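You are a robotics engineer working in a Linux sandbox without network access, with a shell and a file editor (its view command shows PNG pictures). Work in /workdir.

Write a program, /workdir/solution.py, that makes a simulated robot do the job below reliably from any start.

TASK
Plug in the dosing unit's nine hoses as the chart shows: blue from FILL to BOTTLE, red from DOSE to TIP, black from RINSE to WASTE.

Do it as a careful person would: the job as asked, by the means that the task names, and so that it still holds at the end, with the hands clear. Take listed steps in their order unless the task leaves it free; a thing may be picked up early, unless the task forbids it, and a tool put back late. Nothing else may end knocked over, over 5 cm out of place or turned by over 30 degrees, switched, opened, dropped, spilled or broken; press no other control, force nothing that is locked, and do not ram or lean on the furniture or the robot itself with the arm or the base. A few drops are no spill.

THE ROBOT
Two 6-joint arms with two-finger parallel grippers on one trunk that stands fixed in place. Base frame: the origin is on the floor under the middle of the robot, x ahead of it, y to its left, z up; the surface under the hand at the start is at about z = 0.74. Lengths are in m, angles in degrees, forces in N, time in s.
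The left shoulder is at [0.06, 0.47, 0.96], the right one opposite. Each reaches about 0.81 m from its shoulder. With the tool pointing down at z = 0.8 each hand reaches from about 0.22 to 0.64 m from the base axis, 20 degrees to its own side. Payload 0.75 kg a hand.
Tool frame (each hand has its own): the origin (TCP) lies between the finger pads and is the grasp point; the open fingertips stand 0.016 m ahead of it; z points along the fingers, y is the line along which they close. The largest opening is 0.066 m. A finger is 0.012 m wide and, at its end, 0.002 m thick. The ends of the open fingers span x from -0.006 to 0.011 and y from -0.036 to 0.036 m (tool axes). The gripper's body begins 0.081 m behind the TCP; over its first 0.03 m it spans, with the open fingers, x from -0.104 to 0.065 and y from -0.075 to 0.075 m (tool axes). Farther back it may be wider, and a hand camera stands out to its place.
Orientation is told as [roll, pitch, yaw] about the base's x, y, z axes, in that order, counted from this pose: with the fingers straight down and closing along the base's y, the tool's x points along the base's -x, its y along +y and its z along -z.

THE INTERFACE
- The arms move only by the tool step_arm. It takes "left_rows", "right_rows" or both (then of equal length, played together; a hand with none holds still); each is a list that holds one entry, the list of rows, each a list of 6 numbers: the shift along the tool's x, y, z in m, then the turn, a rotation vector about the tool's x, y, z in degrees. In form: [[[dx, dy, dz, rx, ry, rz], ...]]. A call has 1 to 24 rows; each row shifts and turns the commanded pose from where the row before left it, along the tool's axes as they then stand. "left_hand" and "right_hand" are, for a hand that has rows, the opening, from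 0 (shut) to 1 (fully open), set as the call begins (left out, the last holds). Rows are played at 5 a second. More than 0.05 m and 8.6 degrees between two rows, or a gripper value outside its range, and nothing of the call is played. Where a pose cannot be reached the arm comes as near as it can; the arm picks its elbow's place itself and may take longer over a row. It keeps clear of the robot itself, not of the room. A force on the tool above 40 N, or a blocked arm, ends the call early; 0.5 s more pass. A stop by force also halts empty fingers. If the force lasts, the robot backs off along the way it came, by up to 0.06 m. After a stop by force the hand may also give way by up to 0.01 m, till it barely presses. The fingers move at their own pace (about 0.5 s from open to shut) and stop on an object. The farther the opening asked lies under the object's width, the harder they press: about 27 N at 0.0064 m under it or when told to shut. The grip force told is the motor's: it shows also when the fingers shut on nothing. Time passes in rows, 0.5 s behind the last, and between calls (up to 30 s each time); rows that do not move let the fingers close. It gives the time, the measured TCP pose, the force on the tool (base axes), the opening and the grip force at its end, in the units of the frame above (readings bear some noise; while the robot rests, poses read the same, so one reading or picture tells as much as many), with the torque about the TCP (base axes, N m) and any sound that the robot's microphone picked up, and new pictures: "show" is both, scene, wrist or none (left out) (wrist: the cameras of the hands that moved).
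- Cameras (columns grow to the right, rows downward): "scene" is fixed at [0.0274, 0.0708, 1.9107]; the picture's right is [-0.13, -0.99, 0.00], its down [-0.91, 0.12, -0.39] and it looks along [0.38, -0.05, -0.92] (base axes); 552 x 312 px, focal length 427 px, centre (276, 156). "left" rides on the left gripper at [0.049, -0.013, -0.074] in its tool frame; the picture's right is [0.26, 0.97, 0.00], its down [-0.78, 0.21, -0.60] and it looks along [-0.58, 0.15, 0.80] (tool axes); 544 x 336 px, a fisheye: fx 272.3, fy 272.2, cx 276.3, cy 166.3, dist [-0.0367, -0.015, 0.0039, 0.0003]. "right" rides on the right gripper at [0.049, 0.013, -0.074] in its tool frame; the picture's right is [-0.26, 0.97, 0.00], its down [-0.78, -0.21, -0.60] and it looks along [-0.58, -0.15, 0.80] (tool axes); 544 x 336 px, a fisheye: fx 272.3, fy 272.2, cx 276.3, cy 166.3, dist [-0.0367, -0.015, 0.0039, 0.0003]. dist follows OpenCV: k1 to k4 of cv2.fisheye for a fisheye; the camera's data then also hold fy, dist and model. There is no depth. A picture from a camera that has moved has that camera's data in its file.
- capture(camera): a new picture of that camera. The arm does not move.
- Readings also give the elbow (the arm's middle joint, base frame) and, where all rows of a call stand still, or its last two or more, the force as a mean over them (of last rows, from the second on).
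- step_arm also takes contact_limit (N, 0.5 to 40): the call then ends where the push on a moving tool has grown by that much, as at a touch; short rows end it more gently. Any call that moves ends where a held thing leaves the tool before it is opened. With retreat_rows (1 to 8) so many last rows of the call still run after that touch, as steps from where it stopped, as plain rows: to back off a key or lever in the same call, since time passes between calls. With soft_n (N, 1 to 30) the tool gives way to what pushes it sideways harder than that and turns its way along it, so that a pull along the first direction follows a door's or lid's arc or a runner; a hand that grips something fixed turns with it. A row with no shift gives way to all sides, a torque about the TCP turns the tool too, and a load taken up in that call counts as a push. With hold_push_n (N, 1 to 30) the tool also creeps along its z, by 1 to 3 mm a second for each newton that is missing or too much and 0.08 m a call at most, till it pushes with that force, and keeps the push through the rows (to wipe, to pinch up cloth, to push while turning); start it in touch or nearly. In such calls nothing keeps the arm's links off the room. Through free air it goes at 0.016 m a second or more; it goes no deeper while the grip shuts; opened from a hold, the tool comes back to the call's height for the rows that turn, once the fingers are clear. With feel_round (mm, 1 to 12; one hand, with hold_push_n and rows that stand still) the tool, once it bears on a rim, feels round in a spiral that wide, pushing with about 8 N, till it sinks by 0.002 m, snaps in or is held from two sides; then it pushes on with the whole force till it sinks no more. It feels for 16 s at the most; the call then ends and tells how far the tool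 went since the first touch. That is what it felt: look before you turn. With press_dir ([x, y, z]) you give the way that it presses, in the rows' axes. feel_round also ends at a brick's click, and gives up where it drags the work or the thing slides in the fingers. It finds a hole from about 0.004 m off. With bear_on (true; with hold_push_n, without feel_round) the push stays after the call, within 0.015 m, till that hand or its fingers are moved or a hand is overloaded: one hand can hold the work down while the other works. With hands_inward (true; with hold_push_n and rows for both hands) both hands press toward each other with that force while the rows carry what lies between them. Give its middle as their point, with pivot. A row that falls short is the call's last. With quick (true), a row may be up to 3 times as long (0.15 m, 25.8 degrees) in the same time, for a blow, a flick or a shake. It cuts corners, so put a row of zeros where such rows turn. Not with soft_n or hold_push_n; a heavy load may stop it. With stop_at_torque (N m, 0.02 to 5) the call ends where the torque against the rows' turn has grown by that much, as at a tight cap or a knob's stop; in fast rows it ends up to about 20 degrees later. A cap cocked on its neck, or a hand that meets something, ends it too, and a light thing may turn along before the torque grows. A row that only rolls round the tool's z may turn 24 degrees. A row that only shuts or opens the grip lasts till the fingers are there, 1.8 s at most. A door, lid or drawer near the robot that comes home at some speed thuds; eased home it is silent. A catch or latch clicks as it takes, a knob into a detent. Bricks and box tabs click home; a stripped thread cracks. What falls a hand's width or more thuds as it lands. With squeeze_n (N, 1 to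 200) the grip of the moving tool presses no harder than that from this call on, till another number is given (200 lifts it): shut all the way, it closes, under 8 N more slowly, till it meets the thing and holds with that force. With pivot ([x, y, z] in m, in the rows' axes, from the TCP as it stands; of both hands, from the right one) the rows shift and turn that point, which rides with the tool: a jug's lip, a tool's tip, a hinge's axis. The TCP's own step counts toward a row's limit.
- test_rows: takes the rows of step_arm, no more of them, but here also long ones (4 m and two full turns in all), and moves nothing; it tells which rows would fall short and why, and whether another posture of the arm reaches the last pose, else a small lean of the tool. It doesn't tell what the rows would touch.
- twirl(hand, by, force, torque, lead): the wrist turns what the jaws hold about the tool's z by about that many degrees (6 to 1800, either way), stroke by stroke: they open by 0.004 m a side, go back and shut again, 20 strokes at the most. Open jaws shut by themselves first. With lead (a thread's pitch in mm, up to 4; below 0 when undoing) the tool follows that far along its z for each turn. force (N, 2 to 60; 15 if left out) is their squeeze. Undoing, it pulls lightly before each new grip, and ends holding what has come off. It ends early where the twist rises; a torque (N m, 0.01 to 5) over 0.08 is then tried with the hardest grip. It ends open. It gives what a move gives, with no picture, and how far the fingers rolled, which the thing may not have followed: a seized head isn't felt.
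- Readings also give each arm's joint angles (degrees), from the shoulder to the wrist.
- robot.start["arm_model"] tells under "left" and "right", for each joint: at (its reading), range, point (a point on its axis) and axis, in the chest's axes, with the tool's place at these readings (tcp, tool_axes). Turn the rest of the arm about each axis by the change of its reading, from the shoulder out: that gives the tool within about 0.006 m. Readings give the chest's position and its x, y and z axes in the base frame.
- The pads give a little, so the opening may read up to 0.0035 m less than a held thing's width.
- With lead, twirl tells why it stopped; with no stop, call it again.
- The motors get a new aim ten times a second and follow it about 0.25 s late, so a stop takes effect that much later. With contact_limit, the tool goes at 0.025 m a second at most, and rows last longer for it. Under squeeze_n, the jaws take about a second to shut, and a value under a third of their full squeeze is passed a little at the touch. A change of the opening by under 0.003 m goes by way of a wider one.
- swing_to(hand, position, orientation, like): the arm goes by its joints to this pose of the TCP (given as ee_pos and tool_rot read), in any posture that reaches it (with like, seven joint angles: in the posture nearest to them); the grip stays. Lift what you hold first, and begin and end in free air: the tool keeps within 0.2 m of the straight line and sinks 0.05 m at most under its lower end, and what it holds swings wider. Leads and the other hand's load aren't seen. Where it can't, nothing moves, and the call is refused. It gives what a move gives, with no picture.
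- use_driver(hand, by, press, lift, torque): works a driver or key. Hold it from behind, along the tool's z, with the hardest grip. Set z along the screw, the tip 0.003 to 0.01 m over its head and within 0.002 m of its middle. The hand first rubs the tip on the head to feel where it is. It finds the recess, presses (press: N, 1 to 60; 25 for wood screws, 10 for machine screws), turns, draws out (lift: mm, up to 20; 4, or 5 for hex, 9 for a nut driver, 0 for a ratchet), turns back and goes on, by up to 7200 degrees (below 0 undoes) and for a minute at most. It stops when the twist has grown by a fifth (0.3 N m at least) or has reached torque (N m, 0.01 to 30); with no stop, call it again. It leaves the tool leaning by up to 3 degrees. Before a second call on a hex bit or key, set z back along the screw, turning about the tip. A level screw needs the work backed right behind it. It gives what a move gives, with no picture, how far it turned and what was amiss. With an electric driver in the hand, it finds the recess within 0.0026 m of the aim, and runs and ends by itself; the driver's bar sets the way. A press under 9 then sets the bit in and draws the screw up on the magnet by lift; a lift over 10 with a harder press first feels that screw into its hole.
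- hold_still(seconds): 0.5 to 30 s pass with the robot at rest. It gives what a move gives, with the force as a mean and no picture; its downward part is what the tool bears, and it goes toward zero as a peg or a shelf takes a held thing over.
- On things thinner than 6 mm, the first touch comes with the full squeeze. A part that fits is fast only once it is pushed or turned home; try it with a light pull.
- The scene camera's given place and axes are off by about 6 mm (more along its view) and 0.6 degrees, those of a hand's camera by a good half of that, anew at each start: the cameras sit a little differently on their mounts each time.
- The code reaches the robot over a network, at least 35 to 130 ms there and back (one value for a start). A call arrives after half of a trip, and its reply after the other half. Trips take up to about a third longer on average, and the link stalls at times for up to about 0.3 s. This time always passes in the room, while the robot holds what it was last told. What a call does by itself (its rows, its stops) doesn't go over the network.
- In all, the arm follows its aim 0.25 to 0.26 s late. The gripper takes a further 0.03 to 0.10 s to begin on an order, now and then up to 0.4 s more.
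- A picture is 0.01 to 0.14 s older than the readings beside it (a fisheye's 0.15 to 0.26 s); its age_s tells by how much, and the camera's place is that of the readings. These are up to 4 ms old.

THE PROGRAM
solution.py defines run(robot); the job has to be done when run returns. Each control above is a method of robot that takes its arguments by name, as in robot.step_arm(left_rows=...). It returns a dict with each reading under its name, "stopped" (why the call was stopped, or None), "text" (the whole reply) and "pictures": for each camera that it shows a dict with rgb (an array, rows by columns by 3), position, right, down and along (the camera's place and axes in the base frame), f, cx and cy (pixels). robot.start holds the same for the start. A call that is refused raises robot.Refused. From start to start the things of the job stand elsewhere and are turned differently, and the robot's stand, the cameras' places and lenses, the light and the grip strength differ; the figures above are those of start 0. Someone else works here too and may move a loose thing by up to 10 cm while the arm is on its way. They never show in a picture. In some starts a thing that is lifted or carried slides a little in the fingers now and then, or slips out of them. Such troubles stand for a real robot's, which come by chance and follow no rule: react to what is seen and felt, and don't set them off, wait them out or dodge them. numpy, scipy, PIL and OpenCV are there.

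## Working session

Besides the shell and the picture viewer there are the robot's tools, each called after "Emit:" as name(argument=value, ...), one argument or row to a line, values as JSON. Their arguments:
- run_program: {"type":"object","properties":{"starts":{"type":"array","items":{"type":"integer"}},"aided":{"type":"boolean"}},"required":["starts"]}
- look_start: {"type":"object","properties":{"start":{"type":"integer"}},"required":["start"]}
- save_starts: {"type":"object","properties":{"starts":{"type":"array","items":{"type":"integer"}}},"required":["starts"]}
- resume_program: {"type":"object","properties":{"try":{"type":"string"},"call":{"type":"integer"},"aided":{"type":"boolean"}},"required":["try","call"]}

Start 0 reads:
time: 0.0
left_ee_pos: [0.3964, 0.4694, 1.0913]
left_tool_rot: [0.1, 0.8, 0.0]
left_ft_force: [-0.1, 0.3, 0.0]
left_ft_torque: [-0.05, -0.04, -0.05]
left_finger_gap: 0.066
left_finger_force: 0.1
left_joint angles: [0.1, -3.6, 0.0, 88.3, -0.1, 96.2, 0.1]
left_elbow: [0.101, 0.4699, 1.2631]
right_ee_pos: [0.4185, -0.4292, 1.0964]
right_tool_rot: [0.1, 0.9, 0.0]
right_ft_force: [0.3, 0.2, -0.2]
right_ft_torque: [0.0, 0.0, 0.01]
right_finger_gap: 0.066
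right_finger_force: 0.0
right_joint angles: [6.4, 1.3, 0.0, 81.5, 0.2, 98.1, 6.4]
right_elbow: [0.126, -0.4628, 1.2589]
chest position: [0.0001, 0.0001, 0.96]
chest axes: [[1.0, -0.0004, 0.0], [0.0004, 1.0, 0.0], [0.0, 0.0, 1.0]]
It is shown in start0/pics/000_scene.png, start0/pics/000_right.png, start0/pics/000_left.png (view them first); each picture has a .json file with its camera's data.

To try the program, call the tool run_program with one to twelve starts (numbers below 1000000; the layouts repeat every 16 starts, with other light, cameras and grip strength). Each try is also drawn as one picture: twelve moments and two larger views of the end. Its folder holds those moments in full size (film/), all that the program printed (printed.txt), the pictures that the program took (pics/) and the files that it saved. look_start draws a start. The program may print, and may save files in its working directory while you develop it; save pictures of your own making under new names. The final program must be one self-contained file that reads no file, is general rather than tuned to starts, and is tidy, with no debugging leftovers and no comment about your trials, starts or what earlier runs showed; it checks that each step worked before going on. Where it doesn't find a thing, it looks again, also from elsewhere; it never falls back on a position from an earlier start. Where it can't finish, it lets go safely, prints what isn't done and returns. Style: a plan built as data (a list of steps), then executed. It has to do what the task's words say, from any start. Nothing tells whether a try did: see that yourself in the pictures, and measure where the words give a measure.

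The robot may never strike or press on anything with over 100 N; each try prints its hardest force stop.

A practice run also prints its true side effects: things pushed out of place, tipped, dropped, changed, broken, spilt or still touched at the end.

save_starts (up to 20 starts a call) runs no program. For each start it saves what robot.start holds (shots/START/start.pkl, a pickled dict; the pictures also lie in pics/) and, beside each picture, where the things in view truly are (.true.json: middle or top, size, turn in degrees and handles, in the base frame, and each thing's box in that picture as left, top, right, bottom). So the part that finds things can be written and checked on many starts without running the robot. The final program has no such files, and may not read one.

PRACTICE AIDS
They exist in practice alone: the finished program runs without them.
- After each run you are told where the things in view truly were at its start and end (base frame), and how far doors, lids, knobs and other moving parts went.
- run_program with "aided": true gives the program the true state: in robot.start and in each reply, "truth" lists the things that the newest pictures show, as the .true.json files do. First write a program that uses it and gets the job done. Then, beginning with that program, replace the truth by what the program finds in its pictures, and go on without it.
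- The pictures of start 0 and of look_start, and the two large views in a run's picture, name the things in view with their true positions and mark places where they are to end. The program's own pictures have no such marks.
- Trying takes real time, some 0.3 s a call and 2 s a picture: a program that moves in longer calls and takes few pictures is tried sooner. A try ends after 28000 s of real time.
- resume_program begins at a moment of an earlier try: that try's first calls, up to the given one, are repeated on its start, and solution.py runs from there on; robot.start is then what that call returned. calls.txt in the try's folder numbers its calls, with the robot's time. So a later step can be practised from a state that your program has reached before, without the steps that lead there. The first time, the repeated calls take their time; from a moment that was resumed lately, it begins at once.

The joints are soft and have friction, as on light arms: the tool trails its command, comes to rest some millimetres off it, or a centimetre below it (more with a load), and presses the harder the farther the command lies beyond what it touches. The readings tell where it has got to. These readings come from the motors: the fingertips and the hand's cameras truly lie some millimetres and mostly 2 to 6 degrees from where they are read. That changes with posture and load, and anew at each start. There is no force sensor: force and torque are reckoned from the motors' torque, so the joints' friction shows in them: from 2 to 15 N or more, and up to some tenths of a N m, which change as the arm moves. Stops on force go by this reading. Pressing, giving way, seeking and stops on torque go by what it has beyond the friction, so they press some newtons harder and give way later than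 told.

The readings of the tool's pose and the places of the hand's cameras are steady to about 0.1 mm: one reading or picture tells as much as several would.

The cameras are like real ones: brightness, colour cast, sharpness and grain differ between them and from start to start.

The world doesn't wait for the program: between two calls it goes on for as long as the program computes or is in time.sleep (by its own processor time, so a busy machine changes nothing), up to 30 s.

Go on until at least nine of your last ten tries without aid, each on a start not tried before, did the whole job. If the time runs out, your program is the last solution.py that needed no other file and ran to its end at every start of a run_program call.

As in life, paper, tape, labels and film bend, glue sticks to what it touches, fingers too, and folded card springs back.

```bash
cd /workdir; ls -laR . | head -50; cat start0/pics/*.json; nproc; free -g; python3 -V; pip list 2>/dev/null
```

```text
.:
total 16
drwxr-xr-x  4 agent agent 4096 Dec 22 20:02 .
drwxr-xr-x 22 root  root  4096 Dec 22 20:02 ..
drwxr-xr-x  2 agent agent 4096 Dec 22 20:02 pics
drwxr-xr-x  3 agent agent 4096 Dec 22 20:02 start0

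./pics:
total 8
drwxr-xr-x 2 agent agent 4096 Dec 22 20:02 .
drwxr-xr-x 4 agent agent 4096 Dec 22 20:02 ..

./start0:
total 12
drwxr-xr-x 3 agent agent 4096 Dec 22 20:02 .
drwxr-xr-x 4 agent agent 4096 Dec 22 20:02 ..
drwxr-xr-x 2 agent agent 4096 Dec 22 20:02 pics

./start0/pics:
total 764
drwxr-xr-x 2 agent agent   4096 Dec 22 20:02 .
drwxr-xr-x 3 agent agent   4096 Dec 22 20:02 ..
-rw-r--r-- 1 agent agent    273 Jan  1  1970 000_left.json
-rw-r--r-- 1 agent agent 269536 Jan  1  1970 000_left.png
-rw-r--r-- 1 agent agent    276 Jan  1  1970 000_right.json
-rw-r--r-- 1 agent agent 211611 Jan  1  1970 000_right.png
-rw-r--r-- 1 agent agent    199 Jan  1  1970 000_scene.json
-rw-r--r-- 1 agent agent 276584 Jan  1  1970 000_scene.png
{"position": [0.3496, 0.4566, 1.1663], "right": [-0.2567, 0.9665, 0.0041], "down": [0.7834, 0.2055, 0.5865], "along": [0.566, 0.1538, -0.8099], "f": 272.3, "cx": 276.3, "cy": 166.3, "fy": 272.2, "dist": [-0.0367, -0.015, 0.0039, 0.0003], "model": "fisheye", "age_s": 0.198}{"position": [0.3717, -0.4162, 1.1709], "right": [0.2559, 0.9667, -0.0031], "down": [0.7838, -0.2056, 0.586], "along": [0.5659, -0.1524, -0.8103], "f": 272.3, "cx": 276.3, "cy": 166.3, "fy": 272.2, "dist": [-0.0367, -0.015, 0.0039, 0.0003], "model": "fisheye", "age_s": 0.219}{"position": [0.0274, 0.0708, 1.9107], "right": [-0.1299, -0.9915, 0.0], "down": [-0.9139, 0.1197, -0.3878], "along": [0.3845, -0.0504, -0.9217], "f": 426.6, "cx": 276.0, "cy": 156.0, "age_s": 0.076}2
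               total        used        free      shared  buff/cache   available
Mem:               3           0           3           0           0           3
Swap:              0           0           0
Python 3.13.15
```

View /workdir/start0/pics/000_scene.png

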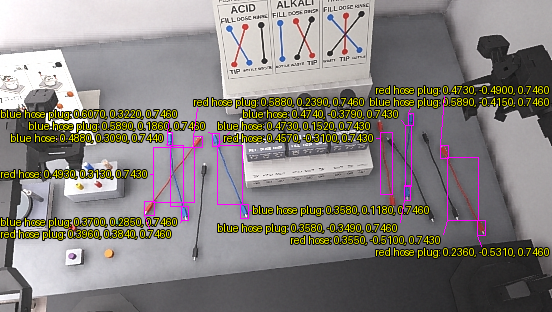

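View /workdir/start0/pics/000_right.png

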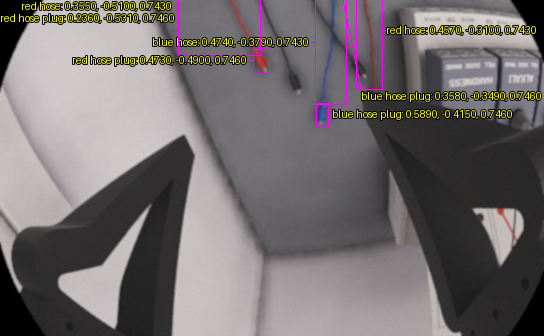

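View /workdir/start0/pics/000_left.png

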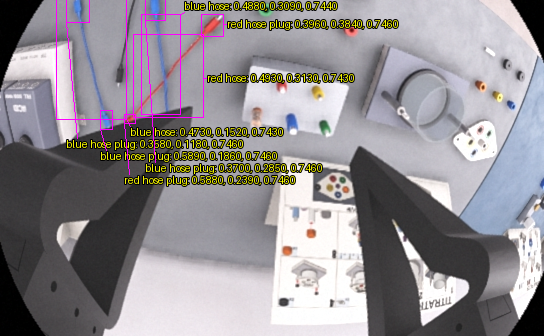

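Emit:
save_starts(
  starts=[0,1,2,3,4,5,6,7,8,9,10,11,12,13,14,15],
)

```text
shots/0: start.pkl, pics/000_scene.true.json, pics/000_right.true.json, pics/000_left.true.json
shots/1: start.pkl, pics/000_scene.true.json, pics/000_right.true.json, pics/000_left.true.json
shots/2: start.pkl, pics/000_scene.true.json, pics/000_right.true.json, pics/000_left.true.json
shots/3: start.pkl, pics/000_scene.true.json, pics/000_right.true.json, pics/000_left.true.json
shots/4: start.pkl, pics/000_scene.true.json, pics/000_right.true.json, pics/000_left.true.json
shots/5: start.pkl, pics/000_scene.true.json, pics/000_right.true.json, pics/000_left.true.json
shots/6: start.pkl, pics/000_scene.true.json, pics/000_right.true.json, pics/000_left.true.json
shots/7: start.pkl, pics/000_scene.true.json, pics/000_right.true.json, pics/000_left.true.json
shots/8: start.pkl, pics/000_scene.true.json, pics/000_right.true.json, pics/000_left.true.json
shots/9: start.pkl, pics/000_scene.true.json, pics/000_right.true.json, pics/000_left.true.json
shots/10: start.pkl, pics/000_scene.true.json, pics/000_right.true.json, pics/000_left.true.json
shots/11: start.pkl, pics/000_scene.true.json, pics/000_right.true.json, pics/000_left.true.json
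shots/12: start.pkl, pics/000_scene.true.json, pics/000_right.true.json, pics/000_left.true.json
shots/13: start.pkl, pics/000_scene.true.json, pics/000_right.true.json, pics/000_left.true.json
shots/14: start.pkl, pics/000_scene.true.json, pics/000_right.true.json, pics/000_left.true.json
shots/15: start.pkl, pics/000_scene.true.json, pics/000_right.true.json, pics/000_left.true.json
```

```bash
cd /workdir; python3 -c "
import json,pickle
for c in ['scene','left','right']:
    d=json.load(open(f'shots/0/pics/000_{c}.true.json'))
    print(c,d.keys())
    for t in d['things']: print(t)
s=pickle.load(open('shots/0/start.pkl','rb'))
for k,v in s.items():
    if k!='pictures': print(k,v)
for k,v in s['pictures'].items(): print(k,{a:b for a,b in v.items() if a!='rgb'})
"
mkdir -p v
python3 -c "
import cv2,numpy as np
im=cv2.imread('shots/0/pics/000_scene.png')
cv2.imwrite('v/a.png',cv2.resize(im,None,fx=3,fy=3,interpolation=cv2.INTER_CUBIC))
for g in range(2):
  ims=[cv2.resize(cv2.imread(f'shots/{i}/pics/000_scene.png'),None,fx=1.5,fy=1.5,interpolation=cv2.INTER_CUBIC) for i in range(8*g,8*g+8)]
  cv2.imwrite(f'v/all{g}.png',np.vstack([np.hstack(ims[i:i+2]) for i in range(0,8,2)]))
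"
```

```text
scene dict_keys(['time_s', 'things'])
{'name': 'blue hose', 'centre': [0.473, 0.152, 0.743], 'corners': [[0.377, 0.124, 0.746], [0.569, 0.18, 0.746], [0.569, 0.18, 0.746], [0.377, 0.124, 0.746]], 'top_z': 0.746, 'box': [217, 145, 242, 204]}
{'name': 'blue hose plug', 'centre': [0.358, 0.118, 0.746], 'size': [0.012, 0.014, 0.042], 'yaw': -178.0, 'tilt': 90, 'foot_top_z': [0.74, 0.752], 'box': [240, 204, 248, 218]}
{'name': 'blue hose plug', 'centre': [0.589, 0.186, 0.746], 'size': [0.012, 0.014, 0.042], 'yaw': -144.0, 'tilt': 90, 'foot_top_z': [0.74, 0.752], 'box': [212, 133, 219, 146]}
{'name': 'blue hose', 'centre': [0.474, -0.379, 0.743], 'corners': [[0.569, -0.409, 0.746], [0.569, -0.409, 0.746], [0.378, -0.352, 0.746], [0.378, -0.352, 0.746]], 'top_z': 0.746, 'box': [405, 125, 411, 186]}
{'name': 'blue hose plug', 'centre': [0.358, -0.349, 0.746], 'size': [0.012, 0.014, 0.042], 'yaw': 132.0, 'tilt': 90, 'foot_top_z': [0.74, 0.752], 'box': [404, 185, 410, 200]}
{'name': 'blue hose plug', 'centre': [0.589, -0.415, 0.746], 'size': [0.012, 0.014, 0.042], 'yaw': 164.0, 'tilt': 90, 'foot_top_z': [0.74, 0.752], 'box': [408, 113, 413, 125]}
{'name': 'blue hose', 'centre': [0.488, 0.309, 0.744], 'corners': [[0.39, 0.289, 0.746], [0.587, 0.321, 0.746], [0.587, 0.321, 0.746], [0.39, 0.289, 0.746]], 'top_z': 0.746, 'box': [170, 145, 183, 206]}
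{'name': 'blue hose plug', 'centre': [0.37, 0.285, 0.746], 'size': [0.012, 0.014, 0.042], 'yaw': -137.0, 'tilt': 90, 'foot_top_z': [0.74, 0.752], 'box': [181, 206, 188, 220]}
{'name': 'blue hose plug', 'centre': [0.607, 0.322, 0.746], 'size': [0.012, 0.014, 0.042], 'yaw': 175.0, 'tilt': 90, 'foot_top_z': [0.74, 0.753], 'box': [167, 132, 172, 145]}
{'name': 'red hose', 'centre': [0.355, -0.51, 0.743], 'corners': [[0.256, -0.527, 0.746], [0.453, -0.493, 0.746], [0.453, -0.493, 0.746], [0.256, -0.527, 0.746]], 'top_z': 0.746, 'box': [447, 157, 478, 220]}
{'name': 'red hose plug', 'centre': [0.236, -0.531, 0.746], 'size': [0.012, 0.014, 0.042], 'yaw': -177.0, 'tilt': 90, 'foot_top_z': [0.74, 0.752], 'box': [477, 220, 485, 235]}
{'name': 'red hose plug', 'centre': [0.473, -0.49, 0.746], 'size': [0.012, 0.014, 0.042], 'yaw': -159.0, 'tilt': 90, 'foot_top_z': [0.74, 0.752], 'box': [440, 145, 448, 158]}
{'name': 'red hose', 'centre': [0.493, 0.313, 0.743], 'corners': [[0.572, 0.252, 0.746], [0.572, 0.252, 0.746], [0.413, 0.372, 0.746], [0.413, 0.372, 0.746]], 'top_z': 0.746, 'box': [153, 147, 194, 202]}
{'name': 'red hose plug', 'centre': [0.396, 0.384, 0.746], 'size': [0.012, 0.014, 0.042], 'yaw': 147.0, 'tilt': 90, 'foot_top_z': [0.74, 0.752], 'box': [144, 201, 154, 215]}
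{'name': 'red hose plug', 'centre': [0.588, 0.239, 0.746], 'size': [0.012, 0.014, 0.042], 'yaw': 163.0, 'tilt': 90, 'foot_top_z': [0.74, 0.752], 'box': [193, 136, 202, 147]}
{'name': 'red hose', 'centre': [0.457, -0.31, 0.743], 'corners': [[0.556, -0.317, 0.746], [0.556, -0.317, 0.746], [0.357, -0.304, 0.746], [0.357, -0.304, 0.746]], 'top_z': 0.746, 'box': [380, 132, 392, 194]}
left dict_keys(['time_s', 'things'])
{'name': 'blue hose', 'centre': [0.473, 0.152, 0.743], 'corners': [[0.377, 0.124, 0.746], [0.569, 0.18, 0.746], [0.569, 0.18, 0.746], [0.377, 0.124, 0.746]], 'top_z': 0.746, 'box': [56, -1, 126, 119]}
{'name': 'blue hose plug', 'centre': [0.358, 0.118, 0.746], 'size': [0.012, 0.014, 0.042], 'yaw': -178.0, 'tilt': 90, 'foot_top_z': [0.74, 0.752], 'box': [66, -10, 89, 22]}
{'name': 'blue hose plug', 'centre': [0.589, 0.186, 0.746], 'size': [0.012, 0.014, 0.042], 'yaw': -144.0, 'tilt': 90, 'foot_top_z': [0.74, 0.752], 'box': [100, 110, 112, 129]}
{'name': 'blue hose', 'centre': [0.474, -0.379, 0.743], 'corners': [[0.569, -0.409, 0.746], [0.569, -0.409, 0.746], [0.378, -0.352, 0.746], [0.378, -0.352, 0.746]], 'top_z': 0.746}
{'name': 'blue hose plug', 'centre': [0.358, -0.349, 0.746], 'size': [0.012, 0.014, 0.042], 'yaw': 132.0, 'tilt': 90, 'foot_top_z': [0.74, 0.752]}
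{'name': 'blue hose plug', 'centre': [0.589, -0.415, 0.746], 'size': [0.012, 0.014, 0.042], 'yaw': 164.0, 'tilt': 90, 'foot_top_z': [0.74, 0.752]}
{'name': 'blue hose', 'centre': [0.488, 0.309, 0.744], 'corners': [[0.39, 0.289, 0.746], [0.587, 0.321, 0.746], [0.587, 0.321, 0.746], [0.39, 0.289, 0.746]], 'top_z': 0.746, 'box': [141, 14, 180, 114]}
{'name': 'blue hose plug', 'centre': [0.37, 0.285, 0.746], 'size': [0.012, 0.014, 0.042], 'yaw': -137.0, 'tilt': 90, 'foot_top_z': [0.74, 0.752], 'box': [145, -9, 165, 20]}
{'name': 'blue hose plug', 'centre': [0.607, 0.322, 0.746], 'size': [0.012, 0.014, 0.042], 'yaw': 175.0, 'tilt': 90, 'foot_top_z': [0.74, 0.753]}
{'name': 'red hose', 'centre': [0.355, -0.51, 0.743], 'corners': [[0.256, -0.527, 0.746], [0.453, -0.493, 0.746], [0.453, -0.493, 0.746], [0.256, -0.527, 0.746]], 'top_z': 0.746}
{'name': 'red hose plug', 'centre': [0.236, -0.531, 0.746], 'size': [0.012, 0.014, 0.042], 'yaw': -177.0, 'tilt': 90, 'foot_top_z': [0.74, 0.752]}
{'name': 'red hose plug', 'centre': [0.473, -0.49, 0.746], 'size': [0.012, 0.014, 0.042], 'yaw': -159.0, 'tilt': 90, 'foot_top_z': [0.74, 0.752]}
{'name': 'red hose', 'centre': [0.493, 0.313, 0.743], 'corners': [[0.572, 0.252, 0.746], [0.572, 0.252, 0.746], [0.413, 0.372, 0.746], [0.413, 0.372, 0.746]], 'top_z': 0.746, 'box': [133, 34, 203, 117]}
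{'name': 'red hose plug', 'centre': [0.396, 0.384, 0.746], 'size': [0.012, 0.014, 0.042], 'yaw': 147.0, 'tilt': 90, 'foot_top_z': [0.74, 0.752], 'box': [201, 14, 223, 36]}
{'name': 'red hose plug', 'centre': [0.588, 0.239, 0.746], 'size': [0.012, 0.014, 0.042], 'yaw': 163.0, 'tilt': 90, 'foot_top_z': [0.74, 0.752], 'box': [124, 114, 135, 123]}
{'name': 'red hose', 'centre': [0.457, -0.31, 0.743], 'corners': [[0.556, -0.317, 0.746], [0.556, -0.317, 0.746], [0.357, -0.304, 0.746], [0.357, -0.304, 0.746]], 'top_z': 0.746}
right dict_keys(['time_s', 'things'])
{'name': 'blue hose', 'centre': [0.473, 0.152, 0.743], 'corners': [[0.377, 0.124, 0.746], [0.569, 0.18, 0.746], [0.569, 0.18, 0.746], [0.377, 0.124, 0.746]], 'top_z': 0.746}
{'name': 'blue hose plug', 'centre': [0.358, 0.118, 0.746], 'size': [0.012, 0.014, 0.042], 'yaw': -178.0, 'tilt': 90, 'foot_top_z': [0.74, 0.752]}
{'name': 'blue hose plug', 'centre': [0.589, 0.186, 0.746], 'size': [0.012, 0.014, 0.042], 'yaw': -144.0, 'tilt': 90, 'foot_top_z': [0.74, 0.752]}
{'name': 'blue hose', 'centre': [0.474, -0.379, 0.743], 'corners': [[0.569, -0.409, 0.746], [0.569, -0.409, 0.746], [0.378, -0.352, 0.746], [0.378, -0.352, 0.746]], 'top_z': 0.746, 'box': [315, -15, 346, 104]}
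{'name': 'blue hose plug', 'centre': [0.358, -0.349, 0.746], 'size': [0.012, 0.014, 0.042], 'yaw': 132.0, 'tilt': 90, 'foot_top_z': [0.74, 0.752], 'box': [325, -39, 340, -13]}
{'name': 'blue hose plug', 'centre': [0.589, -0.415, 0.746], 'size': [0.012, 0.014, 0.042], 'yaw': 164.0, 'tilt': 90, 'foot_top_z': [0.74, 0.752], 'box': [316, 103, 328, 126]}
{'name': 'blue hose', 'centre': [0.488, 0.309, 0.744], 'corners': [[0.39, 0.289, 0.746], [0.587, 0.321, 0.746], [0.587, 0.321, 0.746], [0.39, 0.289, 0.746]], 'top_z': 0.746}
{'name': 'blue hose plug', 'centre': [0.37, 0.285, 0.746], 'size': [0.012, 0.014, 0.042], 'yaw': -137.0, 'tilt': 90, 'foot_top_z': [0.74, 0.752]}
{'name': 'blue hose plug', 'centre': [0.607, 0.322, 0.746], 'size': [0.012, 0.014, 0.042], 'yaw': 175.0, 'tilt': 90, 'foot_top_z': [0.74, 0.753]}
{'name': 'red hose', 'centre': [0.355, -0.51, 0.743], 'corners': [[0.256, -0.527, 0.746], [0.453, -0.493, 0.746], [0.453, -0.493, 0.746], [0.256, -0.527, 0.746]], 'top_z': 0.746, 'box': [178, -58, 260, 55]}
{'name': 'red hose plug', 'centre': [0.236, -0.531, 0.746], 'size': [0.012, 0.014, 0.042], 'yaw': -177.0, 'tilt': 90, 'foot_top_z': [0.74, 0.752], 'box': [180, -73, 207, -47]}
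{'name': 'red hose plug', 'centre': [0.473, -0.49, 0.746], 'size': [0.012, 0.014, 0.042], 'yaw': -159.0, 'tilt': 90, 'foot_top_z': [0.74, 0.752], 'box': [253, 49, 269, 73]}
{'name': 'red hose', 'centre': [0.493, 0.313, 0.743], 'corners': [[0.572, 0.252, 0.746], [0.572, 0.252, 0.746], [0.413, 0.372, 0.746], [0.413, 0.372, 0.746]], 'top_z': 0.746}
{'name': 'red hose plug', 'centre': [0.396, 0.384, 0.746], 'size': [0.012, 0.014, 0.042], 'yaw': 147.0, 'tilt': 90, 'foot_top_z': [0.74, 0.752]}
{'name': 'red hose plug', 'centre': [0.588, 0.239, 0.746], 'size': [0.012, 0.014, 0.042], 'yaw': 163.0, 'tilt': 90, 'foot_top_z': [0.74, 0.752]}
{'name': 'red hose', 'centre': [0.457, -0.31, 0.743], 'corners': [[0.556, -0.317, 0.746], [0.556, -0.317, 0.746], [0.357, -0.304, 0.746], [0.357, -0.304, 0.746]], 'top_z': 0.746, 'box': [356, -30, 382, 89]}
stopped None
text time: 0.0
left_ee_pos: [0.3964, 0.4694, 1.0913]
left_tool_rot: [0.1, 0.8, 0.0]
left_ft_force: [-0.1, 0.3, 0.0]
left_ft_torque: [-0.05, -0.04, -0.05]
left_finger_gap: 0.066
left_finger_force: 0.1
left_joint angles: [0.1, -3.6, 0.0, 88.3, -0.1, 96.2, 0.1]
left_elbow: [0.101, 0.4699, 1.2631]
right_ee_pos: [0.4185, -0.4292, 1.0964]
right_tool_rot: [0.1, 0.9, 0.0]
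right_ft_force: [0.3, 0.2, -0.2]
right_ft_torque: [0.0, 0.0, 0.01]
right_finger_gap: 0.066
right_finger_force: 0.0
right_joint angles: [6.4, 1.3, 0.0, 81.5, 0.2, 98.1, 6.4]
right_elbow: [0.126, -0.4628, 1.2589]
chest position: [0.0001, 0.0001, 0.96]
chest axes: [[1.0, -0.0004, 0.0], [0.0004, 1.0, 0.0], [0.0, 0.0, 1.0]]
time 0.0
left_ee_pos [0.3964, 0.4694, 1.0913]
left_tool_rot [0.1, 0.8, 0.0]
left_ft_force [-0.1, 0.3, 0.0]
left_ft_torque [-0.05, -0.04, -0.05]
left_finger_gap 0.066
left_finger_force 0.1
left_joint angles [0.1, -3.6, 0.0, 88.3, -0.1, 96.2, 0.1]
left_elbow [0.101, 0.4699, 1.2631]
right_ee_pos [0.4185, -0.4292, 1.0964]
right_tool_rot [0.1, 0.9, 0.0]
right_ft_force [0.3, 0.2, -0.2]
right_ft_torque [0.0, 0.0, 0.01]
right_finger_gap 0.066
right_finger_force 0.0
right_joint angles [6.4, 1.3, 0.0, 81.5, 0.2, 98.1, 6.4]
right_elbow [0.126, -0.4628, 1.2589]
chest position [0.0001, 0.0001, 0.96]
chest axes [[1.0, -0.0004, 0.0], [0.0004, 1.0, 0.0], [0.0, 0.0, 1.0]]
arm_model {'left': {'at': [0.14, -3.6, 0.0, 88.3, -0.09, 96.19, 0.13], 'range': [[-175.0, 175.0], [-104.0, 70.0], [0.0, 0.0], [2.0, 178.0], [-175.0, 175.0], [-105.0, 126.0], [-175.0, 175.0]], 'point': [[0.06, 0.47, -0.0481], [0.06, 0.47, 0.0], [0.06, 0.47, 0.0], [0.1006, 0.4699, 0.3031], [0.2998, 0.4694, 0.3216], [0.3993, 0.4691, 0.3308], [0.3977, 0.4693, 0.2261]], 'axis': [[0.0, 0.0, -1.0], [0.0025, 1.0, 0.0], [0.0, 0.0, 0.0], [0.0025, 1.0, 0.0], [-0.9957, 0.0025, -0.0923], [0.0024, 1.0, 0.0015], [0.0155, -0.0015, 0.9999]], 'slides': [False, False, False, False, False, False, False], 'tcp': [0.3963, 0.4695, 0.1311], 'tool_axes': [[-0.9999, -0.0006, 0.0147], [-0.0006, 1.0, 0.0015], [-0.0147, 0.0015, -0.9999]]}, 'right': {'at': [6.45, 1.32, 0.0, 81.48, 0.18, 98.09, 6.43], 'range': [[-175.0, 175.0], [-104.0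, 70.0], [0.0, 0.0], [2.0, 178.0], [-175.0, 175.0], [-105.0, 126.0], [-175.0, 175.0]], 'point': [[0.06, -0.47, -0.048], [0.06, -0.47, 0.0], [0.06, -0.47, 0.0], [0.126, -0.4625, 0.2985], [0.3232, -0.4403, 0.3236], [0.4218, -0.4291, 0.3361], [0.4201, -0.429, 0.2314]], 'axis': [[0.0, 0.0, 1.0], [-0.1123, 0.9937, 0.0], [0.0, 0.0, 0.0], [-0.1123, 0.9937, 0.0], [0.9858, 0.1114, 0.1253], [-0.1127, 0.9936, 0.0032], [-0.0157, 0.0014, -0.9999]], 'slides': [False, False, False, False, False, False, False], 'tcp': [0.4187, -0.4288, 0.1364], 'tool_axes': [[-0.9999, 0.0, 0.015], [0.0, 1.0, 0.0014], [-0.015, 0.0014, -0.9999]]}}
scene {'position': array([0.0274, 0.0708, 1.9107]), 'right': array([-0.1299, -0.9915,  0.    ]), 'down': array([-0.9139,  0.1197, -0.3878]), 'along': array([ 0.3845, -0.0504, -0.9217]), 'f': 426.6, 'cx': 276.0, 'cy': 156.0, 'age_s': 0.076}
right {'position': array([ 0.3717, -0.4162,  1.1709]), 'right': array([ 0.2559,  0.9667, -0.0031]), 'down': array([ 0.7838, -0.2056,  0.586 ]), 'along': array([ 0.5659, -0.1524, -0.8103]), 'f': 272.3, 'cx': 276.3, 'cy': 166.3, 'fy': 272.2, 'dist': array([-0.0367, -0.015 ,  0.0039,  0.0003]), 'model': 'fisheye', 'age_s': 0.219}
left {'position': array([0.3496, 0.4566, 1.1663]), 'right': array([-0.2567,  0.9665,  0.0041]), 'down': array([0.7834, 0.2055, 0.5865]), 'along': array([ 0.566 ,  0.1538, -0.8099]), 'f': 272.3, 'cx': 276.3, 'cy': 166.3, 'fy': 272.2, 'dist': array([-0.0367, -0.015 ,  0.0039,  0.0003]), 'model': 'fisheye', 'age_s': 0.198}
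```

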